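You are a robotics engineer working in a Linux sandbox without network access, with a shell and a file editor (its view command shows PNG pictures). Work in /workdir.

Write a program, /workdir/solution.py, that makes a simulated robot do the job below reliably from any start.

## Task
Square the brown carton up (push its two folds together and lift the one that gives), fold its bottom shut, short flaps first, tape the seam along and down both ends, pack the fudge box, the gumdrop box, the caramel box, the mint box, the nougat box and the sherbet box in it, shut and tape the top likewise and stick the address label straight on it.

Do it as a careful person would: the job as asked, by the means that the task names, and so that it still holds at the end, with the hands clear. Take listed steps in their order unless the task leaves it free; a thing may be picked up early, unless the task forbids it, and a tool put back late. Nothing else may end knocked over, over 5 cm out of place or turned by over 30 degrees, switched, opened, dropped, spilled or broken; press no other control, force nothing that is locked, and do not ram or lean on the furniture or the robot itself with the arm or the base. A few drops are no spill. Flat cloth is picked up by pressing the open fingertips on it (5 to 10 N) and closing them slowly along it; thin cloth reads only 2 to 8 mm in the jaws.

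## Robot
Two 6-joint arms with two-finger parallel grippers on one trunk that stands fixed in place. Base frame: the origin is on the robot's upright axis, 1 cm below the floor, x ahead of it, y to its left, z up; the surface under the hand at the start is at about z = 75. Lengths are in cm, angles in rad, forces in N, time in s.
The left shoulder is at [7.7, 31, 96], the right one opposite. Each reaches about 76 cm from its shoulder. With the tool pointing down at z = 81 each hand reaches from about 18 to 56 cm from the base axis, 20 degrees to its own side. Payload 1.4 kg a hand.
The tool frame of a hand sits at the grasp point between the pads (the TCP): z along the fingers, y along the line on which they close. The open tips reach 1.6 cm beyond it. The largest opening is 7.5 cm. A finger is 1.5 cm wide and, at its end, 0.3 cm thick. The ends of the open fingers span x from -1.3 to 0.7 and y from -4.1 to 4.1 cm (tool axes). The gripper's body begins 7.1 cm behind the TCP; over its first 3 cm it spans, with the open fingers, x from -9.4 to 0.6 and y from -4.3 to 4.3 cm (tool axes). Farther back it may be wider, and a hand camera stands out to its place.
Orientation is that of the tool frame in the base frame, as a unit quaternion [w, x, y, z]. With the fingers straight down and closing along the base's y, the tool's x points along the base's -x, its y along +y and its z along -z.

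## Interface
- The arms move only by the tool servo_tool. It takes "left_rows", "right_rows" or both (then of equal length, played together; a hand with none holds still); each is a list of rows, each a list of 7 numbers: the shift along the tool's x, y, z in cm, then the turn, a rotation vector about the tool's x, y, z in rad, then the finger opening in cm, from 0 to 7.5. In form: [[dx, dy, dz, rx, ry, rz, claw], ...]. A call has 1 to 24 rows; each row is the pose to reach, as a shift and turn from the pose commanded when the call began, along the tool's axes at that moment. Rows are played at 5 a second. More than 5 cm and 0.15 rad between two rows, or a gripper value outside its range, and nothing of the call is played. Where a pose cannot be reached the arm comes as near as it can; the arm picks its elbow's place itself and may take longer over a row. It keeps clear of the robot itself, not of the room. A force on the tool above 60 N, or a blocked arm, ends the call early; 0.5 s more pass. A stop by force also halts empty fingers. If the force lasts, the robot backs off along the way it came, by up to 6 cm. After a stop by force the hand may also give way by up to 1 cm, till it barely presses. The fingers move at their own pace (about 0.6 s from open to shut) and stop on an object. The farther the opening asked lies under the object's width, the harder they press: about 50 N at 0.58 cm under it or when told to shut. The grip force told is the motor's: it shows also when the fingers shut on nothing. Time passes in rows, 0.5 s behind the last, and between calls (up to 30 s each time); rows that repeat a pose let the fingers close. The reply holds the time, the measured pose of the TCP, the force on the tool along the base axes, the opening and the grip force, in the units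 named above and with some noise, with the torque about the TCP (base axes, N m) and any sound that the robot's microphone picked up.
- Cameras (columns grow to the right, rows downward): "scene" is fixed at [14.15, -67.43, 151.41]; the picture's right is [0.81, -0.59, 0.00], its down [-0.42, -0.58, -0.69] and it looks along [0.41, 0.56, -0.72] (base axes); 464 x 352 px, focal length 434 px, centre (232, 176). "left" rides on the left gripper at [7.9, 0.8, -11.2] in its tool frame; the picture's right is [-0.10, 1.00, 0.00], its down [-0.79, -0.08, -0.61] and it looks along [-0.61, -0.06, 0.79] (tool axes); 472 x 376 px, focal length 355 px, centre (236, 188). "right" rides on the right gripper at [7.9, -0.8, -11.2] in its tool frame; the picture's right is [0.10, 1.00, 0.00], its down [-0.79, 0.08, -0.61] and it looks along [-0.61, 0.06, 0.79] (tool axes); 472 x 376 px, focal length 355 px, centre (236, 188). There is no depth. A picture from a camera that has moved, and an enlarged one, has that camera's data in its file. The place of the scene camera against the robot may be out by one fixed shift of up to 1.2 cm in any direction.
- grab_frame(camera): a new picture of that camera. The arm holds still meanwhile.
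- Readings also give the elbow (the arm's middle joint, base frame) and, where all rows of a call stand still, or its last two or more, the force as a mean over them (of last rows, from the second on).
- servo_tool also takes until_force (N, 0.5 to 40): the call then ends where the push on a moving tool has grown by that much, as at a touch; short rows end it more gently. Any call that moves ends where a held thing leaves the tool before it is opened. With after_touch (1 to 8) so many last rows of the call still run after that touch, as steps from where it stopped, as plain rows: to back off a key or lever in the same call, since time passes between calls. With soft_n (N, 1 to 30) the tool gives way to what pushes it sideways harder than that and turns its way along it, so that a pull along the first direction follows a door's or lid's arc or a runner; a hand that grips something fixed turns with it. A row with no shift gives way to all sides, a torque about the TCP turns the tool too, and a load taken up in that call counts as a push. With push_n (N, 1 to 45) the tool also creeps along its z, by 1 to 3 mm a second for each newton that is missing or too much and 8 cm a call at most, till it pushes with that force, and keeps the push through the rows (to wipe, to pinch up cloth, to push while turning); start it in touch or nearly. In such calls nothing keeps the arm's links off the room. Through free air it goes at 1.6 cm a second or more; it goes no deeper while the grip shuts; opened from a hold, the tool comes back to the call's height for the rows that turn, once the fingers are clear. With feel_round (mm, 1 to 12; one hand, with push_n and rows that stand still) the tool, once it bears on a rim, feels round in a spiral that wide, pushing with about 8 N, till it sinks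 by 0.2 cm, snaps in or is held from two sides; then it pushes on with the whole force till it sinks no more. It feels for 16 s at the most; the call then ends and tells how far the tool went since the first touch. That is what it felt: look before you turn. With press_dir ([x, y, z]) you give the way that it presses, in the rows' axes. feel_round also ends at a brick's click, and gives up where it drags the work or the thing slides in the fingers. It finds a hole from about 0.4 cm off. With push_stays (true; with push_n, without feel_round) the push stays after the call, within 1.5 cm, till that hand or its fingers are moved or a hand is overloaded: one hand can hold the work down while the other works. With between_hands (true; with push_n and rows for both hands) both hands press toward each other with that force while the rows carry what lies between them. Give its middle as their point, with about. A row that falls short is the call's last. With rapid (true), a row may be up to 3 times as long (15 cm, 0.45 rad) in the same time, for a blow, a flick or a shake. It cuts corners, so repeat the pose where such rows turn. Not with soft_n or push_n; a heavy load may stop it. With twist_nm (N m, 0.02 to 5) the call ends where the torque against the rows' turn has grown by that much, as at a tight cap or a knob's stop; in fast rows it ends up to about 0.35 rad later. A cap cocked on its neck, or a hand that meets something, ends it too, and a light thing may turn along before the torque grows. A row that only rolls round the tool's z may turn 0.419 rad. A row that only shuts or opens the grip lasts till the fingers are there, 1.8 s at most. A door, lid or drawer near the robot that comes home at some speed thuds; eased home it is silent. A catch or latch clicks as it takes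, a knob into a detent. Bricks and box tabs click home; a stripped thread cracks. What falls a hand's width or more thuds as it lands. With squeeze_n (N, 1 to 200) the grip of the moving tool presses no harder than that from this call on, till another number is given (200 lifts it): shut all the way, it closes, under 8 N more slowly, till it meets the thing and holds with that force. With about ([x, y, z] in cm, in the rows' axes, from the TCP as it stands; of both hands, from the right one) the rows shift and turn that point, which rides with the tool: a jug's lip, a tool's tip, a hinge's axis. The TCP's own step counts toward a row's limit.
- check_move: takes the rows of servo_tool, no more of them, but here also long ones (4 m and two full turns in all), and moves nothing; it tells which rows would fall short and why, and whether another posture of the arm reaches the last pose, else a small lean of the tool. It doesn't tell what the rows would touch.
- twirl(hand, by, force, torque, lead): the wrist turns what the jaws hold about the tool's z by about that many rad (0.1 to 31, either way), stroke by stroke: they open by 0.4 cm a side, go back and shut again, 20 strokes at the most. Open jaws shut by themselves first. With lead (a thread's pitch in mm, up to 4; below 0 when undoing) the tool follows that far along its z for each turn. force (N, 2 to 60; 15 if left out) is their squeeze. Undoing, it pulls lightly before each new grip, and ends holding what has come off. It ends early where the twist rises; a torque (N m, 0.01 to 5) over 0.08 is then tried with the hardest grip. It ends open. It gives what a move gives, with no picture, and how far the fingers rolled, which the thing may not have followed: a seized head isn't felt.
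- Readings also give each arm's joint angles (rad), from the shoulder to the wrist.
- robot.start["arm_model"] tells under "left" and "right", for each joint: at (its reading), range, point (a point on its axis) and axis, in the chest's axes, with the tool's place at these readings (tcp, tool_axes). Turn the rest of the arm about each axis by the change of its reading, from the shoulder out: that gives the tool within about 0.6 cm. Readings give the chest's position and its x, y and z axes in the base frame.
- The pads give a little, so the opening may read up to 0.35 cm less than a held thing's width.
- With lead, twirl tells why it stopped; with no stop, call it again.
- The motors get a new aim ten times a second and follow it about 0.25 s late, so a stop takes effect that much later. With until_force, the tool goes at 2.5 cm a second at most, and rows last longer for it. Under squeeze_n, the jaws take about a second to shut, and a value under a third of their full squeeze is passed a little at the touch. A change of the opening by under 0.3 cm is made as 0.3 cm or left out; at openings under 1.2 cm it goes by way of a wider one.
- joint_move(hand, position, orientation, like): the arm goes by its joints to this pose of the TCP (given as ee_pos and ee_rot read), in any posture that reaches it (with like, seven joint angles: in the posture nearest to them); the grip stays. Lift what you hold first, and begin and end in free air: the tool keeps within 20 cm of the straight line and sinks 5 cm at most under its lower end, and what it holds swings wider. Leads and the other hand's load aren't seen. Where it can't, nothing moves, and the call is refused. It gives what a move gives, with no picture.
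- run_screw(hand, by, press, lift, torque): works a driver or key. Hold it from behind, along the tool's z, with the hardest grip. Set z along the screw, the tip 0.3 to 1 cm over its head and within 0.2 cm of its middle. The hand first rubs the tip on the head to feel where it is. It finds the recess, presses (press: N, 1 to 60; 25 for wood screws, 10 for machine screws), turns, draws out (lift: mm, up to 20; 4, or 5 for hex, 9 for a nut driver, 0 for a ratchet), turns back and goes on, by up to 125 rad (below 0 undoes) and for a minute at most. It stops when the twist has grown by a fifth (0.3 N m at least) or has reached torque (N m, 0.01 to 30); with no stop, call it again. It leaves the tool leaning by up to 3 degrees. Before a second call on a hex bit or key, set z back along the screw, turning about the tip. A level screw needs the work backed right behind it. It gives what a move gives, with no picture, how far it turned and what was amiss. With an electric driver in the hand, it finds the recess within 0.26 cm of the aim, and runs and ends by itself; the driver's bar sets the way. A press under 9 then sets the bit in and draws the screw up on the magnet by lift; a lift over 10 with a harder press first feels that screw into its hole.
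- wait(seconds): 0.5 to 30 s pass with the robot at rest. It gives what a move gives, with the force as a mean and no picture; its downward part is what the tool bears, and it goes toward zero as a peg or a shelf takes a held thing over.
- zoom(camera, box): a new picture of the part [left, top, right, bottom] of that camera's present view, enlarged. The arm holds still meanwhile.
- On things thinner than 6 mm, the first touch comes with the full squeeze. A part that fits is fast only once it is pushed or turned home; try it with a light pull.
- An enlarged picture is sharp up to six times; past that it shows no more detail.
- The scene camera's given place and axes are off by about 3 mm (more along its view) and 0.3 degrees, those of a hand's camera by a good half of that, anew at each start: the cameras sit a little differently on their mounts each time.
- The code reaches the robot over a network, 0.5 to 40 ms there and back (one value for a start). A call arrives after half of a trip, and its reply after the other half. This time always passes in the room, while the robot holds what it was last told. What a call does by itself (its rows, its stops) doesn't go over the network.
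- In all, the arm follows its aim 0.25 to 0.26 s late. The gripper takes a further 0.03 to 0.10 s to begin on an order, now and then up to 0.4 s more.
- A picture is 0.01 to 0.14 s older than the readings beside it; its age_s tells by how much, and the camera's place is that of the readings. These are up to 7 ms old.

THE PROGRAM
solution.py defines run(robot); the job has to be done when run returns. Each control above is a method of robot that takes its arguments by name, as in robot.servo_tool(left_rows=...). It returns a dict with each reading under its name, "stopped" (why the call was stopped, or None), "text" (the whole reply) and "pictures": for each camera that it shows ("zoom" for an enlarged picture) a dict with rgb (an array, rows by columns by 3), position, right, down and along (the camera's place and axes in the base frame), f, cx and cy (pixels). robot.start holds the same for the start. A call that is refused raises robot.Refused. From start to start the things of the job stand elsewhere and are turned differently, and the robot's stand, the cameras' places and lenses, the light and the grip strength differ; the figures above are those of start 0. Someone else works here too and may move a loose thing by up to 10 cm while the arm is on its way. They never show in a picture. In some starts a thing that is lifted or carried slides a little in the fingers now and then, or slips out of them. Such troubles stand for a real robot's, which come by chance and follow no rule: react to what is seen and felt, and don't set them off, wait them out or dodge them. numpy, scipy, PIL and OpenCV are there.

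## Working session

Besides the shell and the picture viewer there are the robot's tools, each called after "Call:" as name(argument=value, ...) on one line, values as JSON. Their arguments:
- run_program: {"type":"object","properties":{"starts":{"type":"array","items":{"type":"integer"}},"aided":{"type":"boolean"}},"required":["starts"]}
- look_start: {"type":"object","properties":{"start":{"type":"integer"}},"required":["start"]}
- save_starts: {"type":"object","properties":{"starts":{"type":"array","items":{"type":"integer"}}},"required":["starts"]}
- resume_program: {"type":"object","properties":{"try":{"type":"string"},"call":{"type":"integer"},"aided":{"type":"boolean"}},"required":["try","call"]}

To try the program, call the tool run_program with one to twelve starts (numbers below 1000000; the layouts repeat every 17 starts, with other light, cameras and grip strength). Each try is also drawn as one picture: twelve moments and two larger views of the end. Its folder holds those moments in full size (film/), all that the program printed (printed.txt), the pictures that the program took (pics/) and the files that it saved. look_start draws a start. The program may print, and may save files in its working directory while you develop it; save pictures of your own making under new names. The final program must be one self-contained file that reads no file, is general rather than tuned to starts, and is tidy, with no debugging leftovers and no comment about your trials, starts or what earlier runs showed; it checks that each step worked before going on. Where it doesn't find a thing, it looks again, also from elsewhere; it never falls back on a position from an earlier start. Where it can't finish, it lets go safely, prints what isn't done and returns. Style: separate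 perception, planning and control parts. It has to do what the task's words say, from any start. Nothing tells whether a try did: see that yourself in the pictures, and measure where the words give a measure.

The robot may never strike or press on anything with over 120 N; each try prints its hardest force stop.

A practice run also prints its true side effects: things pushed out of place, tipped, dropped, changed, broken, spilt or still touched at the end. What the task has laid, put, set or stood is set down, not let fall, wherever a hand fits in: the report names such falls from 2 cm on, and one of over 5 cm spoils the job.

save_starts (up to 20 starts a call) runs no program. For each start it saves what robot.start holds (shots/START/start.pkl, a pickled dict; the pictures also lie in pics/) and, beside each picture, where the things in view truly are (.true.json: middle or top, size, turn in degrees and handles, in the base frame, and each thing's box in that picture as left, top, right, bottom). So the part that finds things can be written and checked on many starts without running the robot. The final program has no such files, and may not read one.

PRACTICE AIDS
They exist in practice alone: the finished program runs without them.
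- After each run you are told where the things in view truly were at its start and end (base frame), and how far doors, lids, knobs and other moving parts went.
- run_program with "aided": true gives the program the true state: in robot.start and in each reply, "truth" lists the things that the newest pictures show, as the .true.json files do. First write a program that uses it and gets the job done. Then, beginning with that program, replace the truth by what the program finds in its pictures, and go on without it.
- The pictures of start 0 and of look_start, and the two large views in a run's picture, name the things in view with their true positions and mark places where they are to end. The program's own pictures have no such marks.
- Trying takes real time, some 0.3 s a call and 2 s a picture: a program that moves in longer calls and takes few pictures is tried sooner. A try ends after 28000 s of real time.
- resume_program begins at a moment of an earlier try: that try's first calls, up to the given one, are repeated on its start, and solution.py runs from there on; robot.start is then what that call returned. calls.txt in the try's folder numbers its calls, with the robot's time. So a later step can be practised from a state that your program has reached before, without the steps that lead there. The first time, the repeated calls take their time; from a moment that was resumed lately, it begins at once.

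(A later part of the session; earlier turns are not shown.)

```bash
cd /workdir && sed -n 420,840p src/j_job.py
```

```text
        return tools[2:]

    def tip_upright(self, goal):
        """Take the upper flap that faces the robot, and roll the carton onto its far end."""
        hands, carton = self.hands, self.place.carton
        states = standing_up(carton, goal, 30)
        _, first, *tools, clear = plan_pinch(hands.arm['left'], 'F', states, self.room(carton), 0.03)
        hands.travel('right', ASIDE['right'], self.room())
        hands.grip(left=6)
        bent, straight = (place_of(state.flap_frame('F') @ shift(z=carton.flap - 1.5)) for state in (states[0][1], carton))
        astride = pose(straight - bent) @ first
        hovers = pose(carton.way(*grid([0, 3, -3], [-5, -4, -3], 0))) @ astride
        hands.travel('left', hovers[np.minimum(hands.arm['left'].solve(hovers)[1], 0.05).argmax()], self.room())
        hands.move(left=[astride, first @ shift(y=2 * np.sign(first[2, 1]))], step=1)
        hands.gap['left'] = 2
        hands.move(left=first, step=0.7)
        hands.pinch('left')
        hands.move(left=tools, step=0.7, turn=0.05)
        self.place.carton = replace(carton.moved_to(goal.frame), lying=False)
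        hands.unpinch('left', clear)

    def stand_bottom_up(self):
        self.shape(lambda carton: not carton.lying, lambda: self.tip_upright(self.spot), x=3, y=3, yaw=8, corner=6, F=8)

    def stand_on_bottom(self):
        self.shape(lambda carton: not carton.lying, lambda: self.tip_upright(self.packing_spot), x=2, y=2, yaw=6, F=8, N=4)

    def take_between_tips(self, plan, goal, squeeze):
        """Set both fingertips on the carton; gives each hand's planned poses from there on, and the aims that squeeze at them."""
        hands, carton = self.hands, self.place.carton
        paths = {hand: plan(hands.arm[hand], hand, carton, goal, self.room(carton), squeeze) for hand in HANDS}
        ways = unit(apply(paths['right'], FINGERTIP) - apply(paths['left'], FINGERTIP))
        aims = {hand: [hands.pressing(hand, tool, -squeeze * SIDE[hand] * way) for tool, way in zip(paths[hand], ways)][1:-1]
                for hand in HANDS}
        hands.grip(left=0, right=0)
        self.give_way('left', paths['right'][:1])
        for hand in ('right', 'left'):
            hands.travel(hand, paths[hand][0], self.room())
        hands.move(**{hand: paths[hand][1] for hand in HANDS}, step=0.7)
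        return {hand: paths[hand][1:] for hand in HANDS}, aims

    def slide_standing(self, goal):
        """Between two fingertips, which at the end make up for what they have lagged."""
        hands, carton = self.hands, self.place.carton
        paths, aims = self.take_between_tips(plan_slide, goal, 6)
        targets = {hand: goal.point(apply(inverse(carton.frame), hands.fingertip(hand))[0], -SIDE[hand] * (goal.width / 2 + CARD), 0)
                   for hand in HANDS}
        hands.move(**aims, step=0.7)
        lags = {hand: pose((targets[hand] - hands.fingertip(hand)) * [1, 1, 0]) for hand in HANDS}
        self.place.carton = carton.moved_to(goal.frame)
        hands.move(**{hand: lags[hand] @ aims[hand][-1] for hand in HANDS}, step=0.7)
        hands.move(**{hand: lags[hand] @ paths[hand][-2:] for hand in HANDS}, step=0.7)

    def set_on_spot(self, spot):
        leeway = iter(((2, 3), (2.5, 4), (3.5, 5), (5, 8)))
        self.shape(lambda carton: carton.is_near(spot, *next(leeway)), lambda: self.slide_standing(spot), x=2, y=2, yaw=5)

    def roll_over(self):
        """A quarter turn between two fingertips."""
        self.set_on_spot(self.spot)
        goal = plan_rolling_spot(self.place, self.spot)
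        paths, aims = self.take_between_tips(plan_roll, goal, 8)
        self.hands.move(**{hand: aims[hand][0] for hand in HANDS}, step=0.7)
        self.hands.move(**{hand: aims[hand][1:] for hand in HANDS}, step=0.7)
        self.place.carton = replace(goal, corner=self.place.carton.corner)
        self.hands.move(**{hand: paths[hand][-2:] for hand in HANDS}, step=0.7)

    def lay_on_side(self):
        self.shape(lambda carton: carton.lying, self.roll_over, x=3, y=3, yaw=6)


class Folder(Erector):
    """Folds the flaps of the standing carton's upper end."""
    CREASE = 50         # a fresh crease is too stiff for a push; pinched and bent this far, it gives
    CREASED = 15        # it then stays bent by more than this
    FOLDED = 45         # and by more than this once it has been pressed shut
    OVERBEND = 152      # from this far in, a flap springs back to about shut

    def plan_crease(self, hand, name, carton, room, angle=CREASE):
        """Take the flap where it is, bring the carton into the given state, bend the flap and ease it back."""
        states = folding(carton, name, angle)
        return plan_pinch(self.hands.arm[hand], name, [(np.eye(4), self.place.carton), *states, states[-2]], room)

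    def crease(self, hand, name, carton=None, angle=CREASE):
        hands, carton = self.hands, carton or self.place.carton
        *tools, back, clear = self.take_flap(hand, self.plan_crease(hand, name, carton, self.room_for(hand, self.place.carton), angle))
        self.place.carton = replace(carton, **{name: sprung_back(angle)})
        hands.move(**{hand: [hands.pressing(hand, tool, -3 * UP) for tool in tools]}, step=1, turn=0.07)
        hands.wait(3)
        hands.move(**{hand: back}, step=1)
        hands.unpinch(hand, clear)

    def flare(self, name, limit):
        """Bend a flap outward, unless its angle is under the limit."""
        self.shape(lambda carton: getattr(carton, name) < limit, lambda: self.crease('left', name, angle=1.5 * limit - 24), **{name: 6})

    def spread_flaps(self):
        """The left one makes room for the hand's camera."""
        for name, limit in (('N', 1), ('F', 1), ('L', -7)):
            self.flare(name, limit)

    def crease_short_flap(self, name, act):
        """A long flap that leans in would jam it. After a failure, one that seems upright is flared as well."""
        limits = iter((2, -4, -4))

        def attempt():
            limit = next(limits)
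            self.flare('N', limit)
            self.flare('F', limit)
            act()

        self.shape(lambda carton: getattr(carton, name) > self.CREASED, attempt, **{name: 15})

    def crease_and_square(self):
        """The left hand holds a long flap, so that the right one can pull the walls square as it begins on its flap."""
        carton, arms = self.place.carton, self.hands.arm
        square = carton.opened_to(90)
        room = self.room(carton)
        room = replace(room, balls=arms['right'].swept(self.plan_crease('right', 'R', square, room), PINCH_GAP))
        clear, = self.take_flap('left', plan_pinch(arms['left'], 'F', [(np.eye(4), carton)], room))
        self.crease('right', 'R', square)
        self.hands.unpinch('left', clear)

    def plan_push(self, hand, name, states, rooms, across):
        """The poses of a push on a short flap, and the aims that give it the force needed."""
        tools = plan_flap_push(self.hands.arm[hand], hand, name, states, rooms, across)
        return tools, np.array([self.hands.pressing(hand, tool, force * state.flap_frame(name)[:3, 1])
                                for tool, force, state in zip(tools, (0, 1, 3, 3, 3, 3, 3.5), states)])

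    def push_short_flaps(self, left, right, across=0., last_room=None):
        """Both at once, so that the carton stays put; gives the aims of each hand, which stays at the last."""
        hands, carton = self.hands, self.place.carton
        angles = np.minimum(np.linspace(min(carton.L, carton.R, 70) + 18, left, 6)[:, None], (left, right))
        states, room = [carton] + [replace(carton, L=now[0], R=now[1]) for now in angles], self.room(carton)
        tools, left_aims = self.plan_push('left', 'L', states, [room] * len(states), 0)
        rooms = [replace(room, balls=hands.arm['left'].swept(tool)) for tool in tools]
        if last_room:
            rooms[-1] = replace(last_room, balls=tuple(map(np.concatenate, zip(rooms[-1].balls, last_room.balls))))
        aims = {'left': left_aims, 'right': self.plan_push('right', 'R', states, rooms, across)[1]}
        hands.grip(left=0, right=0)
        self.give_way('left', aims['right'][:1])
        for hand in ('right', 'left'):
            hands.travel(hand, aims[hand][0], self.room())
        hands.move(**{hand: aims[hand][1:] for hand in HANDS}, step=1, turn=0.1)
        hands.wait(6)
        return aims

    def shut_short_flaps(self):
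        aims = self.push_short_flaps(self.OVERBEND, self.OVERBEND)
        self.hands.move(**{hand: aims[hand][-2::-1] for hand in HANDS}, step=1.5)
        self.place.carton = replace(self.place.carton, corner=90, L=90, R=90)

    def fold_short_bottom_flaps(self):
        self.crease_short_flap('R', self.crease_and_square)
        self.crease_short_flap('L', lambda: self.crease('right', 'L'))
        self.shape(lambda carton: min(carton.L, carton.R) > 80, self.shut_short_flaps, L=12, R=12)

    def shut_and_hold_short_flaps(self):
        """The boxes keep the right flap from being pushed far in, so the right hand stays on it."""
        hands, shut = self.hands, replace(self.place.carton, L=90, R=94)
        if hands.holding_down['right']:
            self.lift_off('right', 11)
            self.place.carton = replace(self.place.carton, R=sprung_back(shut.R))
        arm, room = hands.arm['left'], self.room(self.place.carton)
        to_come = [*plan_pinch(arm, 'F', folding(shut, 'F', self.CREASE), room),
                   *plan_flap_press(arm, replace(shut, F=sprung_back(self.CREASE)), 'F', room)]
        aims = self.push_short_flaps(self.OVERBEND, shut.R, -3.8, replace(room, balls=arm.swept(to_come, PINCH_GAP)))
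        hands.move(left=aims['left'][-2::-1], step=1.5)
        self.place.carton = shut
        if hands.fingertip('right')[2] > shut.table + shut.top + 2:
            raise Trouble('the right flap does not go down')
        hands.holding_down['right'] = True

    def fold_short_top_flaps(self):
        self.set_on_spot(self.top_spot)
        for name in 'RL':
            self.crease_short_flap(name, lambda: self.crease('right', name))
        self.shape(lambda carton: carton.L > 75 and self.hands.holding_down['right'], self.shut_and_hold_short_flaps, L=12, R=12)

    def press_flap(self, name):
        """The fingertip grips, so it can press nearly plumb and does not push the carton away."""
        hands, carton = self.hands, self.place.carton
        hover, *tools, clear = plan_flap_press(hands.arm['left'], carton, name, self.room_for('left', carton))
        self.give_way('right', tools)
        hands.grip(left=0)
        hands.travel('left', hover, self.room())
        forces = vec(0, [0, 0.5, 2.5, 2.5, 1.5, 0.5], [0, 0, -5, -7, -8, -10]) @ carton.hinge(name)[:3, :3].T
        hands.move(left=[hands.pressing('left', tool, force) for tool, force in zip(tools, forces)], step=0.8)
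        hands.wait(6)
        hands.move(left=[*tools[:-4:-1], clear], step=1.2)
        self.place.carton = replace(carton, **{name: sprung_back(90)})

    def crease_long_flap(self, name, spot):
        """As far as the hand can go; the pinch also draws the carton to the spot."""
        for angle in range(78, self.CREASE, -4):
            with contextlib.suppress(NoWay):
                return self.crease('left', name, self.place.carton.moved_to(spot.frame), angle)
        return self.crease('left', name, self.place.carton.moved_to(spot.frame))

    def fold_far_flap(self, spot):
        self.shape(lambda carton: carton.F > self.CREASED, lambda: self.crease_long_flap('F', spot), F=12)
        self.shape(lambda carton: carton.F > self.FOLDED, lambda: self.press_flap('F'), F=12)

    def hold_far_flap(self):
        """The right hand keeps the carton from sliding while the left one works on the near flap."""
        hands, shut = self.hands, replace(self.place.carton, F=90)
        if hands.holding_down['right']:
            return
        arm, room = hands.arm['left'], self.room(self.place.carton)
        to_come = list(plan_flap_press(arm, replace(shut, N=max(shut.N, sprung_back(self.CREASE))), 'N', room))
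        if shut.N < self.CREASED:
            to_come += list(plan_pinch(arm, 'N', folding(shut, 'N', self.CREASE), room))
        hold = plan_far_hold(hands.arm['right'], shut, replace(room, balls=arm.swept(to_come, PINCH_GAP)))
        self.give_way('left', from_above(hold, 7))
        self.hold_down('right', hold, 15, 0, 7)
        self.place.carton = shut

    def fold_near_flap(self):
        def held(act, *arguments):
            self.hold_far_flap()
            act('N', *arguments)

        self.shape(lambda carton: carton.N > self.CREASED, lambda: held(self.crease_long_flap, self.place.carton), N=12, F=12)
        self.shape(lambda carton: carton.N > self.FOLDED, lambda: held(self.press_flap), N=12, F=12)
        if self.hands.holding_down['right']:
            self.lift_off('right', 8)
            self.place.carton = replace(self.place.carton, F=sprung_back(90))

    def fold_long_bottom_flaps(self):
        self.fold_far_flap(self.spot)
        self.fold_near_flap()
        self.set_on_spot(self.spot)

    def fold_long_top_flaps(self):
        self.fold_far_flap(self.place.carton)
        self.lift_off('right', 11)
        self.fold_near_flap()
        self.set_on_spot(self.top_spot)


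class Taper(GunHandler):
    """Runs one strip of tape up the right end, along the seam and down the left end."""
    PRESS = 12.5

    def roller(self):
        """The roller's place in the carton's frame, with heights counted from the shut flaps."""
        carton = self.place.carton
        return apply(inverse(carton.frame) @ self.hands.tool('right') @ inverse(self.grasp), Gun.ROLLER) - carton.top * UP

    def roller_aim(self, along, up, dip, push=0., press=0.):
        carton = self.place.carton
        return self.bearing_gun(pose(carton.way(*self.trim)) @ gun_on_seam(carton, along, carton.top + up, dip),
                                carton.way(push, 0, -press))

    def roll(self, *stations):
        """Lead the roller through the stations, then learn how far it has strayed from the seam."""
        self.hands.move(right=[self.roller_aim(*station) for station in stations], step=1, turn=0.08)
        self.trim[1] -= 0.5 * np.clip(self.roller()[1], -0.6, 0.6)

    def gun_room(self, stations):
        """The room for the left hand while the gun goes through the stations."""
        carton = self.place.carton
        tools = [self.roller_aim(*station[:count]) for station in stations for count in (3, 5)]
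        return replace(self.room(carton), balls=self.hands.arm['right'].swept(tools, 2.2, self.hands.load['right']))

    def tape_first_half(self):
        hands, carton, radius = self.hands, self.place.carton, Gun.ROLLER_RADIUS
        wall = carton.end + radius
        hold = plan_seam_hold(hands.arm['left'], carton, self.gun_room([(wall, radius, FIRST_DIP), (2, radius, FIRST_DIP)]))
        self.hold_down('left', hold, 16, OPEN, 7)
        self.place.carton = carton = replace(carton, N=90, F=90)
        self.roll((wall + 2, -TAB, FIRST_DIP))
        self.trim[2] = -0.7 * np.clip(self.roller()[2] + TAB, -1.5, 1.5)
        self.roll((wall + 1, -TAB, FIRST_DIP))
        self.roll((wall, -TAB, FIRST_DIP), (wall, -TAB, FIRST_DIP, -5.5))
        self.roll((wall, 1 - TAB, FIRST_DIP, -5.5, -1), (wall, -0.5, FIRST_DIP, -5.5, -1))
        edge = self.roller()[0] - radius
        self.roll((wall, -0.5, FIRST_DIP, -2.5, -1), (wall, radius, FIRST_DIP, -2.5, -1))
        for up, push in ((0.3, -3), (0.6, -3.3), (1, -3.6), (1.6, -4)):
            if self.roller()[0] > edge + 0.1:
                self.roll((wall, radius + up, FIRST_DIP, push, -1))
        if self.roller()[0] > edge + 0.3:
            raise Trouble('the roller does not get over the edge')
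        along = min(self.roller()[0], edge - 0.4)
        self.roll((along, radius, FIRST_DIP, -0.7, self.PRESS))
        for along in np.linspace(along, 2, 3)[1:]:
            self.roll((along, radius, FIRST_DIP, -1.3, self.PRESS))
        self.lift_off('left', 4)

    def tape_second_half(self):
        hands, carton, radius = self.hands, self.place.carton, Gun.ROLLER_RADIUS
        wall = carton.end + radius
        stations = [(along, radius, dip) for along, dip in np.linspace((2, FIRST_DIP), (0.6 - carton.end, LAST_DIP), 5)]
        room = self.gun_room(stations + [(-wall, -TAB, LAST_DIP)]).plus(carton.blocks())
        hold = plan_hold(hands.arm['left'], carton.point(-8, 6.8, carton.top), room, 18, 4, least=-0.4)
        self.hold_down('left', hold, 18, 0, 4)
        for station, press in zip(stations[1:], np.linspace(self.PRESS, 9.5, 4)):
            self.roll((*station, -1, press))
        along, _, top = self.roller() - radius * UP
        self.roll((along, radius, LAST_DIP), (-wall - 0.5, radius, LAST_DIP))
        self.roll((-wall - 0.5, top - 1.7, LAST_DIP))
        self.roll((-wall, top - 1.7, LAST_DIP, 5.5, 0.5))
        self.roll((-wall, top + 1 - TAB, LAST_DIP + 1, 5.5, 1))
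        self.roll((-wall, top - TAB, 55, 5.5, 0.5))
        self.roll((-wall, top - TAB, 55), (-wall - 3, top - TAB, 55))
        self.roll((-wall - 4, 7, 70))
        self.lift_off('left', 4)

    def lay_strip(self):
        hands, self.trim = self.hands, np.zeros(3)
        hands.travel('left', ASIDE['left'], self.room())
        with self.carrying_gun(True, self.gun_rest):
            hands.travel('right', self.roller_aim(self.place.carton.end + 6, -TAB, FIRST_DIP), self.room(), step=3)
            self.tape_first_half()
            self.tape_second_half()
            hands.travel('left', ASIDE['left'], self.room())

    def tape(self):
        self.shape(lambda carton: min(carton.N, carton.F) > 80 and self.eyes.look_at_tape(), self.lay_strip, N=14, F=14)


class Labeller(Worker):
    """Sticks the label on the carton's top. Its glue takes only where it is pressed."""
    RUB = 7

    def take_label(self, pick):
        hands, label = self.hands, self.place.label
        hands.grip(right=4)
        hands.travel('right', pose(label.way(-4.5, 0, 0)) @ pick, self.room())
        if not self.eyes.still_there('right', label, lambda view: like_paper(view, label)):
            raise Trouble('the label has been moved')
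        hands.move(right=pick, step=1)
        hands.pinch('right')
        hands.move(right=peeling(label, pick, [2, 4, 6, 9.5]), step=0.6)

    def lay_label(self, goal, put):
        """Unroll it from its far end, again if it comes to lie askew; gives it as it lies, and the pinch."""
        hands, heights = self.hands, [8.5, 6.2, 5, 4, 3, 2, 1]
        self.give_way('left', [put])
        hands.travel('right', peeling(goal, put, heights[0] + 2), self.room().plus(self.place.carton.blocks(), spare=5), step=3)
        for tries_left in (2, 1, 0):
            hands.move(right=peeling(goal, put, heights), step=0.6)
            label = self.eyes.look_at_laid_label(replace(goal, bent=18))
            if label.is_near(goal, 1, 2.5) or not tries_left:
                return replace(label, bent=0), put
            hands.move(right=peeling(goal, put, heights[::-1]), step=0.6)
            put = goal.frame @ inverse(label.frame) @ put

    def stick_label(self):
        hands = self.hands
        self.eyes.look_at_carton()
        self.eyes.look_at_label()
        goal, pick, put, pin = plan_labelling(hands.arm, self.place)
        self.take_label(pick)
        label, put = self.lay_label(goal, put)
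        pin = fingertip_at(label.point(LABEL_PIN, 0, label.height), pin)
        self.hold_down('left', pin, 8, 0, 4)
        hands.gap['right'], hands.pinching['right'] = 1.4, False
        hands.move(right=pose(label.way([0, 0, 0, -2, -4, -4], 0, [1.3, 1.5, 1.5, 1.8, 2.5, 6])) @ put, step=0.5)
        self.lift_off('left', 4)
        return label

    def rub_label_on(self, label):
        """Stroke it with the left fingertip, away from where it already sticks and from its middle line outward."""
        hands = self.hands
        self.clear_hands()
        label = self.eyes.look_at_laid_label(label)
        corners = label.face @ pose(rectangle(label.LENGTH + 1, label.WIDTH - 1))
        tool = plan_touch(hands.arm['left'], corners, self.room(), -self.RUB * UP, tip_glide)[0]
        hands.travel('left', fingertip_at(label.point(LABEL_PIN, 0, label.height + 4), tool), self.room())
        for across in (0, 1.5, -1.5, 3, -3):
            tools = fingertip_at(label.point([5, 5, 5, -6, -6], [0, 0, across, across, across], label.height), tool)
            above = shift(z=1.8) @ tools
            hands.move(left=[above[0], *hands.pressing('left', tools, -self.RUB * UP), above[-1]], step=0.9)
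        hands.draw_back('left', 4, UP)

    def label(self):
        label = self.persist(self.stick_label)
        self.persist(lambda: self.rub_label_on(label))
        if abs(wrap(self.eyes.look_at_laid_label(label).yaw - self.eyes.look_at_carton().yaw, 180)) > 6:
            raise Trouble('the label is askew')


class Job(Folder, Packer, Taper, Labeller):

    def steps(self):
        return [('look over the table', self.survey),
                ('lay the tape gun ready', self.ready_gun),
                ('make room for the carton', self.gather_boxes),
                ('square the carton up', self.square_up),
                ('stand it bottom up', self.stand_bottom_up),
                ('fold the short bottom flaps', self.fold_short_bottom_flaps),
                ('fold the long bottom flaps', self.fold_long_bottom_flaps),
                ('tape the bottom', self.tape),
                ('lay the carton on its side', self.lay_on_side),
                ('stand it on its bottom', self.stand_on_bottom),
                ('spread the top flaps', self.spread_flaps),
                *((f'pack the {name} box', lambda name=name: self.pack(name)) for name in BOXES),
                ('fold the short top flaps', self.fold_short_top_flaps),
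                ('fold the long top flaps', self.fold_long_top_flaps),
                ('tape the top', self.tape),
                ('stick the label on', self.label),
                ('put the tape gun back', self.return_gun),
                ('take the hands clear', self.clear_hands)]


def run(robot):
    job = Job(robot)
    steps = job.steps()
    for index, (_, step) in enumerate(steps):
        try:
            step()
        except Trouble as trouble:
            job.let_go()
            print(f'Stopped, as {trouble}. Not done: ' + '; '.join(what for what, _ in steps[index:]))
            return
    print('The carton is packed, taped and labelled.')
```

```bash
cd /workdir && cat src/g_plans.py
```

```text
# =============================================================================================
# Planning: where to work, and how to take hold of each thing
# =============================================================================================

def from_above(tools, height):
    """Paths that come straight down to the tool poses."""
    return np.stack([shift(z=height) @ tools, tools], -3)


HANGING_GRASP = shift(10, 0, -0.8) @ rot_y(165) @ rot_z(180)      # the tool in the gun's frame, turned so that the gun can hang


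def plan_gun_grasp(arm, room, *guns):
    """The plain grasp from above, pitched as little as reaches the gun at each of these places."""
    pitches = np.arange(5, 51, 5)
    grasps = shift(10, 0, -0.8) @ rot_y(180 - pitches)
    comfort = np.min([rate_paths(arm, from_above(gun.own_frame @ grasps, 11), room, OPEN) for gun in guns], 0)
    return grasps[best_of(comfort - 0.008 * pitches, 'take hold of the tape gun')]


def gun_load(grasp):
    return np.c_[apply(inverse(grasp), Gun.BALLS[:, :3]), Gun.BALLS[:, 3]]


def gun_on_seam(carton, along, up, dip):
    """The gun's pose with its roller at this place in the seam's plane; at a dip of 90 it hangs plumb."""
    return carton.frame @ shift(along, 0, up) @ rot_x(90) @ rot_z(-dip) @ pose(-Gun.ROLLER)


TAB = 5.7                           # how far the tape goes down each end
FIRST_DIP, LAST_DIP = 98, 46


def rate_work_spots(arms, place, upright):
    """Where the carton stands on the table and the gun can go along all of its seam, and the merit of each spot.

    The seam points just past the left shoulder, so that the left arm can reach along the gun's far side.
    """
    shoulder = place_of(arms['left'].base)
    x, y, past = grid(np.arange(40, 53, 1), np.arange(-20, 15, 1.5), [1, 3, 5, 8])
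    yaw = bearing([x - shoulder[0], y - shoulder[1]]) + past
    spots = Carton(x, y, place.table, yaw, place.carton.scale, corner=90, L=-16 * upright, lying=False, other_end_shut=upright)
    wall, grasp = spots.end + Gun.ROLLER_RADIUS, HANGING_GRASP
    stations = ((wall + 4, -TAB, FIRST_DIP), (wall + 2, 3, FIRST_DIP), (0, 3, 75), (-wall, 3, LAST_DIP), (-wall, 1 - TAB, LAST_DIP + 1))
    paths = np.stack([gun_on_seam(spots, along, spots.top + up, dip) @ grasp for along, up, dip in stations], 1)
    room = room_of(place, place.carton, place.gun, *place.boxes.values())
    ground = spots.patch((-12.5, 12.5), (-9, 9))
    return spots, (rate_paths(arms['right'], paths, room, 2.2, 0, gun_load(grasp)) - 0.02 * np.abs(past - 5)
                   + 0.06 * np.minimum(place.inside_edges(ground).min(1), 1.5)
                   + 0.04 * np.minimum(distance_to([place.label, place.board], ground).min(1), 8))


def plan_closing_spot(arms, place, upright):
    """Where one end of the carton is folded shut and taped, within good reach of both hands."""
    spots, merit = rate_work_spots(arms, place, upright)
    return spots.moved_to(spots.frame[best_of(merit - 0.004 * np.hypot(spots.x - 42, spots.y + 7), 'tape the carton on the table')])


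def plan_packing_spot(arms, place):
    """Near enough for the left hand to reach down into the carton."""
    spots, merit = rate_work_spots(arms, place, True)
    reach = norm((spots.place - place_of(arms['left'].base))[:, :2])
    return spots.moved_to(spots.frame[best_of(merit - 0.08 * np.maximum(reach, 45), 'pack the carton on the table')])


def plan_gun_rest(arm, place, spot):
    """Where the gun can lie out of the way, turned so that either grasp reaches it."""
    x, y, yaw = grid(np.arange(12, 42, 2), np.arange(-76, -44, 2), np.arange(0, 80, 6))
    guns = replace(place.gun, x=x, y=y, yaw=yaw)
    room = room_of(place, place.gun)
    comfort = np.minimum(*(rate_paths(arm, from_above(guns.own_frame @ grasp, 11), room, OPEN)
                           for grasp in (HANGING_GRASP, plan_gun_grasp(arm, room, place.gun))))
    ground = np.concatenate([guns.patch((0, 13), (-1, 1)), guns.patch((14, 31), (-4.5, 7.5))], 1)
    merit = (comfort + 0.1 * np.minimum(place.inside_edges(guns.patch((11, 27), (-2, 5))).min(1), 5)
             + 0.1 * np.minimum(distance_to(place.things(place.gun), ground).min(1), 4)
             + 0.015 * np.minimum(norm(ground - spot.point(14, 0, 0)).min(1), 22)
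             - 0.004 * norm(guns.point(15, 0, 0) - place.gun.point(15, 0, 0)))
    return guns.moved_to(guns.frame[best_of(merit, 'lay the tape gun down within reach')])


def plan_squaring_spot(place, spot):
    """Where to slide the flat carton, with room at both folds for a finger."""
    carton = place.carton
    x, y, yaw = grid(np.arange(38, 52, 1.5), np.arange(-22, 12, 2), np.arange(-100, -74, 5))
    ways = [replace(carton, x=carton.x + part * (x - carton.x), y=carton.y + part * (y - carton.y),
                    yaw=carton.yaw + part * (yaw - carton.yaw)) for part in (0.2, 0.5, 0.8, 1)]
    fixed, goals = [place.label, place.gun, place.board], ways[-1]
    space = [distance_to(fixed, way.patch((-21, 21), (-14, 14))).min(1) for way in ways]
    merit = (np.minimum(np.min(space, 0), 2) + np.minimum(space[-1], 4)
             + np.minimum(distance_to(fixed, goals.point(22, 0, 1.5)), 7)
             + np.minimum(place.inside_edges(goals.patch((-21, 4), (-14, 14))).min(1), 0)
             - 0.1 * np.hypot(x - spot.x + 1, y - spot.y) - 0.05 * np.abs(yaw + 87))
    return goals.moved_to(goals.frame[merit.argmax()])


def plan_rolling_spot(place, spot):
    """Where the carton comes to lie when it has been drawn back and rolled away from the robot."""
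    x, y, yaw = grid(np.arange(38, 56), np.arange(-10, 11, 2), np.arange(-85, -29, 5))
    goals = replace(spot, x=x, y=y, yaw=yaw, lying=True, other_end_shut=True)
    ground = goals.patch((-12.5, 12.5), (-26, 9.5))
    space = np.min([distance_to([place.label, place.board], ground).min(1), PEDESTAL.distance(ground + 9 * UP).min(1),
                    place.inside_edges(goals.patch((-11, 11), (-9.5, -9))).min(1)], 0)
    merit = np.minimum(space, 2.5) - 0.03 * np.abs(yaw - spot.yaw + 18) - 0.1 * np.hypot(x - spot.x - 2, y - spot.y - 7)
    return goals.moved_to(goals.frame[merit.argmax()])


def fold_touch(carton, hand, pitch, corner=0., up=0., out=0.):
    """A fingertip at the lying carton's left fold, or at its right one as that swings up to `corner`."""
    half = (carton.length + carton.width * cos(carton.corner)) / 2
    along = -half - CARD - out if hand == 'left' else carton.length - half + carton.width * cos(corner) + 2 * CARD + out
    height = up + (hand == 'right') * carton.width * sin(corner)
    lean = np.maximum(28, 0.75 * (corner - 40)) if hand == 'left' else 15 + np.clip(0.1 * (corner - 20), 0, 7)
    return fingertip_at(carton.point(along, 0, height), carton.frame @ rot_y(-lean) @ rot_z(90) @ rot_y(180 - pitch))


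def fold_clasp(carton, hand, pitch, up=0., out=0.):
    """The open hand with its outer finger's pad at a fold of the flat carton, and the other finger above it."""
    side = SIDE[hand]
    outer = carton.frame @ shift(side * ((carton.length + carton.width) / 2 + CARD + out), 0, up) @ rot_y(side * 20)
    return outer @ shift(-side * OPEN / 2) @ rot_z(90) @ rot_y(180 - pitch) @ pose(-FINGERTIP)


STRADDLE_GAP = 5.2


def fold_straddle(carton, pitch, corner, up, gap, out=0.):
    """The open fingers astride the raised right fold, with the inner one's tip over the upper wall.

    At the straddling gap the outer one's tip is at the right wall.
    """
    lean, slope = 38, np.clip(corner, 52, 104)
    fold = carton.length / 2 + carton.width * (cos(corner) - cos(carton.corner) / 2) + CARD
    along = fold - (STRADDLE_GAP * sin(lean) - up) * cos(slope) / sin(slope) - STRADDLE_GAP * cos(lean)
    inner = carton.frame @ shift(along + out, 0, carton.width * sin(corner) + 2 * CARD + up)
    return inner @ rot_y(lean - 20 * ramp(corner, 104, 136)) @ shift(gap / 2) @ rot_z(90) @ rot_y(180 - pitch) @ pose(-FINGERTIP)


def plan_fold_pitch(arm, poses, room, gap, liked=15):
    """The forward pitch at which a hand keeps its fold within reach; `poses` gives its poses for a pitch."""
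    pitches = np.arange(-25, 51, 5)
    comfort = rate_paths(arm, np.stack(poses(pitches), 1), room, gap)
    return pitches[best_of(comfort - 0.003 * np.abs(pitches - liked), 'reach the carton\'s fold')]


def flap_pinch(carton, name, along, slant, flip, depth, angle=None):
    """The tool with its pads on both faces of a flap, the fingers slanting along its crease."""
    return carton.flap_frame(name, angle) @ shift(along, 0, carton.flap - depth) @ rot_y(180 - slant) @ rot_z(flip)


PINCH_GAP = 4.5


def plan_pinch(arm, name, states, room, middling=0.004):
    """Poses of a pinch that holds a flap through states of the carton; the first and last are clear of it.

    A state is a pair: a motion of the whole carton, and the carton that it is applied to.
    """
    half = states[0][1].span(name) / 2 - 2.5
    along, slant, flip, depth = grid(np.linspace(-half, half, 9), np.arange(-80, 81, 8), [0, 180], [1.2, 2.2])
    pinches = [motion @ flap_pinch(carton, name, along, slant, flip, depth) for motion, carton in states]
    rooms = []
    for motion, carton in states:
        blocks = [Block(motion @ block.frame, block.half) for block in carton.blocks()]
        flap = blocks.pop(4 + FLAPS.index(name))
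        rooms.append(room.plus(blocks, [flap]))
    comfort, ends = rate_paths(arm, np.stack(pinches, 1), rooms, 0, 0), []
    for end in (0, -1):
        (motion, carton), flap = states[end], rooms[end].grasped[-1]
        below = (pinches[end][:, :3, :3] @ FINGER_BALLS[:, :3].T).swapaxes(1, 2) @ -flap.frame[:3, 2] + FINGER_BALLS[:, 3]
        ends.append(motion @ flap_pinch(carton, name, along, slant, flip, -1.2 - below.max(1)))
        comfort = np.minimum(comfort, rate_paths(arm, np.stack([ends[-1], pinches[end]], 1), rooms[end], PINCH_GAP, 0) + 0.05)
    best = best_of(comfort - middling * np.abs(along) - 0.001 * np.abs(slant) + 0.06 * depth, 'pinch the flap')
    return np.array([tools[best] for tools in (ends[0], *pinches, ends[1])])


def folding(carton, name, angle):
    """States of the carton while one flap is folded to the angle."""
    return [(np.eye(4), replace(carton, **{name: now})) for now in np.linspace(getattr(carton, name), angle, 5)]


def standing_up(lying, goal, bend):
    """States of a lying carton that is lifted by its upper flap, set on an edge, and tipped upright at the goal."""
    upright, half_width = replace(lying, lying=False), lying.width / 2 + CARD
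    first = lying.frame @ shift(y=lying.flap / 2 - lying.rim / 2)
    last = goal.frame @ shift(y=-half_width)
    states = [(np.eye(4), replace(lying, F=-bend))]
    for tilt, part, lift in ((75, 0, 1), (60, 0.15, 2.5), (50, 0.6, 2.5), (43, 1, 2), (43, 1, -0.2), (30, 1, -0.2),
                             (15, 1, -0.1), (0, 1, 0)):
        tipped = rot_x(tilt) @ shift(y=half_width)
        swing = min(0, apply(tipped, [0, half_width, lying.rim])[1])
        motion = blend(first, last, part) @ shift(0, -swing, lift) @ tipped
        states.append((motion @ inverse(upright.frame), replace(upright, F=-bend * tilt / 90)))
    return states


def plan_slide(arm, hand, carton, goal, room, squeeze):
    """Poses in which a gripping fingertip on a long wall takes the standing carton along; the first and last are clear of it.

    The left hand has the far wall, the right one the near wall.
    """
    ways = [carton.moved_to(blend(carton.frame, goal.frame, part)) for part in (0, 0, 0.5, 1, 1)]
    frames = [way.frame @ shift(0, -SIDE[hand] * (carton.width / 2 + CARD + out), carton.rim - 3.5)
              for way, out in zip(ways, (3, 0, 0, 0, 3))]
    return plan_touch(arm, frames, [room.plus(way.blocks()) for way in ways], vec(0, SIDE[hand] * squeeze, 0))


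def plan_roll(arm, hand, carton, goal, room, squeeze):
    """Poses of the fingertip on this hand's end wall; the first and last are clear of it.

    The carton is tilted onto its far edge, drawn back, and laid over that edge at the goal. The left
    fingertip grips and turns with it until it is past its balance; the right one is a smooth pivot.
    """
    first, last = carton.frame @ shift(y=carton.width / 2 + CARD), goal.frame @ shift(y=-carton.top / 2)
    most, quality = (60, tip_grip) if hand == 'left' else (0, tip_glide)
    frames, rooms = [], []
    for tilt, part, out in [(0, 0, 3), (0, 0, 0), (10, 0, 0), *((tilt, 1, 0) for tilt in (10, 28, 44, 60, 75, 90)), (90, 1, 3)]:
        motion = blend(first, last, part) @ shift(z=-0.6 * (tilt > 10)) @ rot_x(-tilt) @ inverse(first)
        frames.append(motion @ carton.frame @ shift(SIDE[hand] * (carton.end + out), -4, 14) @ rot_x(max(0, tilt - most)))
        rooms.append(room.plus(Block(motion @ block.frame, block.half) for block in carton.blocks()))
    return plan_touch(arm, frames, rooms, -SIDE[hand] * squeeze * X, quality)


def box_grasps(box, along, pitch, flip, roll=0, skew=0):
    """Tool poses in the box's frame, with the fingertips just over the table and the pads about `along` the box."""
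    up = max(0.2, box.size[2] - 3.2) + 0.9 * np.abs(sin(pitch)) + 4 * np.abs(sin(roll))
    tip = shift(along, 0, up) @ rot_z(flip + skew) @ shift(-1.2 * sin(pitch)) @ rot_x(roll) @ rot_y(180 + pitch)
    return tip @ pose(-FINGERTIP)


def box_load(box, in_tool):
    """Balls that cover a box whose frame has this pose in the tool's."""
    radius = box.size[2] / 2
    return np.c_[apply(in_tool, rectangle(*np.abs(box.size[:2] - 2 * radius)) + radius * UP), np.full(4, radius + 0.3)]


def rate_picks(arm, box, room, neat):
    """The grasps that can be had: their values, the pose that gets each, and its comfort.

    The hand may come askew, as the closing fingers turn the box straight; for a neat grasp, only a little.
    """
    along, pitch, flip = grid(np.linspace(-1, 1, 7) * (box.size[0] / 2 - 1.5), np.arange(-78, 79, 6), [0, 180])
    roll, skew = grid([0], [0, -8, 8]) if neat else grid([0, -10, 10], [0, -8, 8, -16, 16])
    picks = box.frame @ box_grasps(box, along[:, None], pitch[:, None], flip[:, None], roll, skew)
    comfort = rate_paths(arm, from_above(picks.reshape(-1, 4, 4), 5), room.plus(grasped=box.blocks()), OPEN, 0)
    comfort = comfort.reshape(picks.shape[:2]) - 0.012 * np.abs(roll) - 0.0003 * skew ** 2
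    comfort[np.abs(along)[:, None] + 2.5 * np.abs(sin(skew)) > box.size[0] / 2 - 1.3] = -np.inf
    usable = np.flatnonzero(np.isfinite(comfort).any(1))
    return (np.array([along, pitch, flip])[:, usable], picks[usable, comfort[usable].argmax(1)],
            (comfort.max(1) - 0.03 * along ** 2 - 0.001 * np.abs(pitch))[usable])


def plan_transfer(arm, box, goals, merits, room, goal_room, release, neat):
    """The index of the best goal frame, and the poses at which to take the box and to set it down there."""
    grasps, picks, comfort = rate_picks(arm, box, room, neat)
    if not neat:
        comfort[comfort < -0.05] = -np.inf
    puts = goals[:, None] @ box_grasps(box, *grasps)
    ease = rate_paths(arm, from_above(puts.reshape(-1, 4, 4), 5), goal_room, release, 0).reshape(puts.shape[:2])
    goal, grasp = np.unravel_index(best_of(ease + merits[:, None] + comfort, 'move the box'), ease.shape)
    return goal, picks[grasp], puts[goal, grasp]


def busy_ground(*areas):
    """Points that cover the areas, each given as a carton and limits in its frame."""
    return np.vstack([carton.patch(along, across) for carton, along, across in areas])


def free_spots(arm, box, place, busy, room):
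    """Frames that are clear of the busy ground, and where the hand can take the box again in this room; with their merits.

    Best are those that allow the pitches needed for packing, and then the outermost, as they leave space for more boxes.
    """
    x, y, turn = grid(np.arange(20, 66, 1.5), np.arange(14, 66, 1.5), np.arange(-90, 90, 22.5))
    boxes = replace(box, x=x, y=y, table=place.table, yaw=bearing([x - 6, y - 30]) + turn)
    space = distance_to(place.things(box), boxes.patch((-4, 4), (-4, 4), 4)).min(1)
    apart, inside, reach = cdist(boxes.place, busy).min(1) - 4.5, place.inside_edges(boxes.place), np.hypot(x - 6, y - 30)
    merit = (0.08 * np.minimum(space, 2) + 0.005 * np.minimum(apart, 22) + 0.03 * np.minimum(inside, 5)
             - 0.015 * np.abs(reach - np.clip(reach, 27, 47)) - 0.4 * sin(turn) ** 2)
    free = np.flatnonzero((space > 0.7) & (apart > 0) & (inside > 3.5))
    picks = boxes.frame[free, None] @ box_grasps(box, 0, *grid([-18, -36, 6, -48], [0, 180]))
    possible = rate_paths(arm, from_above(picks.reshape(-1, 4, 4), 5), room, OPEN, 0).reshape(-1, 4, 2).max(2) > 0.1
    merit[free] += 0.2 * possible[:, :2].sum(1)
    free = free[possible.any(1)]
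    best = free[np.argsort(-merit[free])[:200:1 + (len(free) > 100)]]
    return np.concatenate([boxes.frame[best], boxes.frame[best] @ rot_z(180)]), np.tile(merit[best], 2)


def handover_spots(box, carton):
    """Frames on the flat carton where the left hand can take the box over, and the merit of each."""
    along, across, turn = grid([-15, -10, -5], [-5, 0, 5], np.arange(-180, 180, 22.5))
    x, y, top = carton.point(along, across, 3 * CARD).T
    boxes = replace(box, x=x, y=y, table=top, yaw=bearing([x - 6, y - 30]) + turn)
    return boxes.frame, -0.3 * sin(turn) ** 2 - 0.01 * np.hypot(x - 6, y - 30)


def plan_drag(arm, box, place):
    """Where to draw a box that is far or lies crosswise, and the poses of the fingertip; the first and last are above it.

    The fingertip grips near one end, so the box swings in behind it.
    """
    heading, far, end, side = grid(np.arange(-45, 46, 15), [5, 8], [-1, 1], [-1, 0, 1])
    toward = bearing([6 - box.x, 30 - box.y]) + heading
    first = box.point(end * (box.size[0] / 2 - 1.4), side * (box.size[1] / 2 - 1.3), box.size[2])
    last = first + far[:, None] * vec(cos(toward), sin(toward), 0)
    trail = 0.4 * wrap(box.yaw + 90 * (1 - end) - toward, 360)
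    x, y, _ = (last - (box.size[0] / 2 - 1.4) * vec(cos(toward + trail), sin(toward + trail), 0)).T
    goals = replace(box, x=x, y=y, yaw=toward + trail)
    space = distance_to(place.things(box), goals.patch((-4, 4), (-3.5, 3.5))).min(1)
    merit = far * cos(heading) + 4 * np.minimum(space, 2) - 0.1 * np.abs(heading + trail) - 0.05 * np.abs(trail) - 2 * np.abs(side)
    pitch, roll = grid(np.arange(18, 63, 4), [0, -45, 45, -70, 70, -90, 90])
    attitudes = rot_z(bearing(box.place - place_of(arm.base))) @ rot_y(180 - pitch) @ rot_z(roll)
    grip = tip_grip(attitudes, -UP)
    attitudes, grip = attitudes[grip > 0.02, None], grip[grip > 0.02, None]
    paths = np.stack([fingertip_at(stop, attitudes) for stop in (first + 3 * UP, first, last, last + 3 * UP)], 2).reshape(-1, 4, 4, 4)
    comfort = rate_paths(arm, paths, room_of(place, box), 0, 4).reshape(len(grip), -1) + np.minimum(grip, 0.12)
    best = best_of(20 * comfort + np.where(space > 0, merit, -np.inf), 'draw the box nearer')
    return box.moved_to(goals.frame[best % len(merit)]), paths[best]


def plan_nudge(arm, box, place):
    """Where to push a box that is too far away, and the poses of the fingertip; the first and last are above it."""
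    heading, far = grid(np.arange(-80, 81, 10), [4, 7])
    toward = bearing([6 - box.x, 30 - box.y]) + heading
    ways = vec(cos(toward), sin(toward), 0)
    along, across = np.abs(cos(toward - box.yaw)), np.abs(sin(toward - box.yaw))
    behind = 0.5 + 0.5 / np.maximum(along / box.size[0], across / box.size[1])
    goals = replace(box, x=box.x + far * ways[:, 0], y=box.y + far * ways[:, 1])
    space = distance_to(place.things(box), goals.patch((-4, 4), (-3, 3))).min(1)
    merit = far * cos(heading) + 4 * np.minimum(space, 2) + 12 * np.where(along > 0.9, along, across)
    rooms = [room_of(place)] * 2 + [room_of(place, box)] * 3
    for index in np.argsort(-merit)[:14]:
        frames = [pose(box.place + (ahead - behind[index]) * ways[index] + up * UP)
                  for ahead, up in ((-2, 6), (-2, 1), (far[index], 1), (far[index] - 1.5, 1), (far[index] - 1.5, 6))]
        with contextlib.suppress(NoWay):
            return box.moved_to(goals.frame[index]), plan_touch(arm, frames, rooms, -0.1 * UP, least=-0.45)
    raise NoWay('there is no way to push the box nearer')


def plan_flap_push(arm, hand, name, states, rooms, across=0.):
    """Poses in which a shut fingertip hovers before a short flap, and then has it in each later state of the carton."""
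    frames = [states[0].flap_frame(name, getattr(states[0], name) - 22)] + [state.flap_frame(name) for state in states[1:]]
    points = [apply(frame, [0, -0.35, 6.6]) + states[0].way(0, across, 0) for frame in frames]
    return plan_stroke(arm, points, [room.plus(state.blocks()) for room, state in zip(rooms, states)],
                       states[0].way(-0.5 * SIDE[hand], 0, -1))


def plan_flap_press(arm, carton, name, room):
    """Poses in which a gripping fingertip takes a creased flap down; the first and last are clear of it."""
    now = getattr(carton, name)
    stations = [(now - 12, 11), (now - 13, 7.3), *np.linspace((now - 3, 7), (90, 6.6), 5), (45, 11)]
    points = np.array([apply(carton.flap_frame(name, angle), [0, -CARD / 2, out]) for angle, out in stations])
    grip = np.minimum(*(tip_grip(ATTITUDES, carton.flap_frame(name, angle)[:3, 1]) for angle in (now, 80)))
    index, along = grid(np.flatnonzero(grip > 0.03), [0, -3, -6, -8.5])
    paths = fingertip_at(points + carton.way(along, 0, 0)[:, None], ATTITUDES[index, None])
    comfort = rate_paths(arm, paths, room.plus(carton.blocks(name + 'LR')), 0, 4)
    plumb = -ATTITUDES[index, 2, 2]
    return paths[best_of(comfort + np.minimum(grip[index], 0.2) + 0.5 * plumb + 0.02 * along, 'press the flap down')]


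def plan_far_hold(arm, carton, room):
    """A fingertip on the shut far flap, as near to the carton's middle as is comfortable."""
    alongs, holds, merits = (3, 5, 7, 9), {}, np.full(4, -np.inf)
    for index, along in enumerate(alongs):
        with contextlib.suppress(NoWay):
            holds[index] = hold = plan_hold(arm, carton.point(along, 3.2, carton.top), room.plus(carton.blocks()), 15, 7)
            merits[index] = min(arm.solve(hold)[1], 0.25) + min(tip_grip(hold, -UP), 0.25) - 0.03 * along
    return holds[best_of(merits, 'hold the far flap down')]


def plan_seam_hold(arm, carton, room):
    """The open fingers with one tip on each shut long flap, near the left end."""
    along, pitch, skew, flip = grid([-6, -7.5, -9], np.arange(0, 51, 5), [0, -10, 10, -20, 20], [0, 180])
    tools = fingertip_at(carton.point(along, 0, carton.top), carton.frame @ rot_z(skew) @ rot_y(180 - pitch) @ rot_z(flip))
    comfort = rate_paths(arm, from_above(tools, 7), room, OPEN)
    return tools[best_of(comfort - 0.003 * np.abs(pitch - 25) - 0.004 * np.abs(skew), 'hold the flaps down')]


def packing_place(carton, box):
    """The next box as it is to lie, in the carton's frame.

    The right end takes two stacks of two, and the two lowest boxes go before them. The left end stays
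    empty, so that its flap can be pushed far in.
    """
    count, (length, width, _) = len(carton.contents), box.size
    side = (1, -1, -1, 1, 1, -1)[count]
    right_end = carton.length / 2 - 0.5
    if count in (1, 3):
        right_end -= carton.contents[0].size[0] + (1.5 if side > 0 else 0.9)
    packed = replace(box, x=right_end - length / 2, y=side * (width / 2 + 0.6), table=2 * CARD, yaw=0)
    if count < 4:
        return packed
    under = carton.contents[1 - side]
    return replace(packed, x=packed.x - 0.4, y=under.y, table=under.table + under.size[2])


def plan_entry(arm, carton, put, drop, room, gap):
    """Poses that lead from above the open flaps down to `drop` over the pose at which a box is set down."""
    local = inverse(carton.frame) @ shift(z=drop) @ put
    along, across, pitch = grid(np.arange(-1, 5) - local[0, 3], [0.5, 0.8], np.arange(-15, 41, 5))
    rise = carton.rim + carton.flap + 4.5 - local[2, 3]
    paths = np.stack([carton.frame @ pose(place_of(local) + part * vec(along, -across * local[1, 3], rise))
                      @ rot_y(-pitch * part ** 2) @ pose(axes=local[:3, :3]) for part in np.linspace(1, 0, 7)], 1)
    comfort = rate_paths(arm, paths, room, gap, 0) + rate_paths(arm, paths[:, :-2], room, 0)
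    return paths[best_of(comfort - 0.002 * np.abs(pitch), 'get into the carton')]


LABEL_FREE = 9.5        # how much of the label sticks out of the fingers
LABEL_PIN = 4.4         # from its middle to where it is pressed on first


def label_pinch(face, tilt, slant, flip):
    """The tool with a label's end between its pads, bent up by the tilt."""
    tip = fingertip_at(vec(0, -1.6 * sin(slant), 0), rot_z(slant) @ rot_y(90) @ rot_z(90 + flip))
    return face @ shift(Label.LENGTH / 2 - LABEL_FREE) @ rot_y(tilt) @ tip


def peeling(label, pinch, heights):
    """The pinch at these heights over a label, whose far end stays in place until it hangs free."""
    ahead = LABEL_FREE - np.sqrt(LABEL_FREE ** 2 - np.minimum(heights, 0.65 * LABEL_FREE) ** 2)
    return pose(label.way(ahead, 0, heights)) @ pinch


def plan_labelling(arms, place):
    """The label as it is to lie beside the seam, the right hand's pinch at the feeder and there, and the left one's pin."""
    label, carton = place.label, place.carton
    tilt, slant, flip, turn, half = grid([20, 25, 30, 35], np.arange(-60, 61, 7.5), [0, 180], [0, 180], [-1, 1])
    x, y, _ = carton.point(0, half * 0.24 * carton.width, 0).T
    goals = Label(x, y, place.table, carton.yaw + turn, height=carton.top)
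    picks, puts = label_pinch(label.face, tilt, slant, flip), label_pinch(goals.face, tilt, slant, flip)
    paths = [np.stack([pose(lying.way(along, 0, up)) @ pinch for along, up in ((-4.5, 0), (0, 0), (2, 8), (-4, 5))], 1)
             for lying, pinch in ((label, picks), (goals, shift(z=0.8) @ puts))]
    rooms = room_of(place, label).plus(label.blocks()[:1]), room_of(place)
    comfort = np.minimum(*(rate_paths(arms['right'], path, room, 0) for path, room in zip(paths, rooms)))
    merit = np.minimum(comfort, 0.15) - 0.006 * tilt - 0.002 * np.abs(slant)
    while True:
        best = best_of(merit, 'bring the label onto the carton')
        room = replace(room_of(place), balls=arms['right'].swept(paths[1][best, :2], 2))
        with contextlib.suppress(NoWay):
            pin = plan_hold(arms['left'], apply(goals.face[best], LABEL_PIN * X), room, 8, 4)
            return goals.moved_to(goals.frame[best]), picks[best], puts[best], pin
        merit[best] = -np.inf
```

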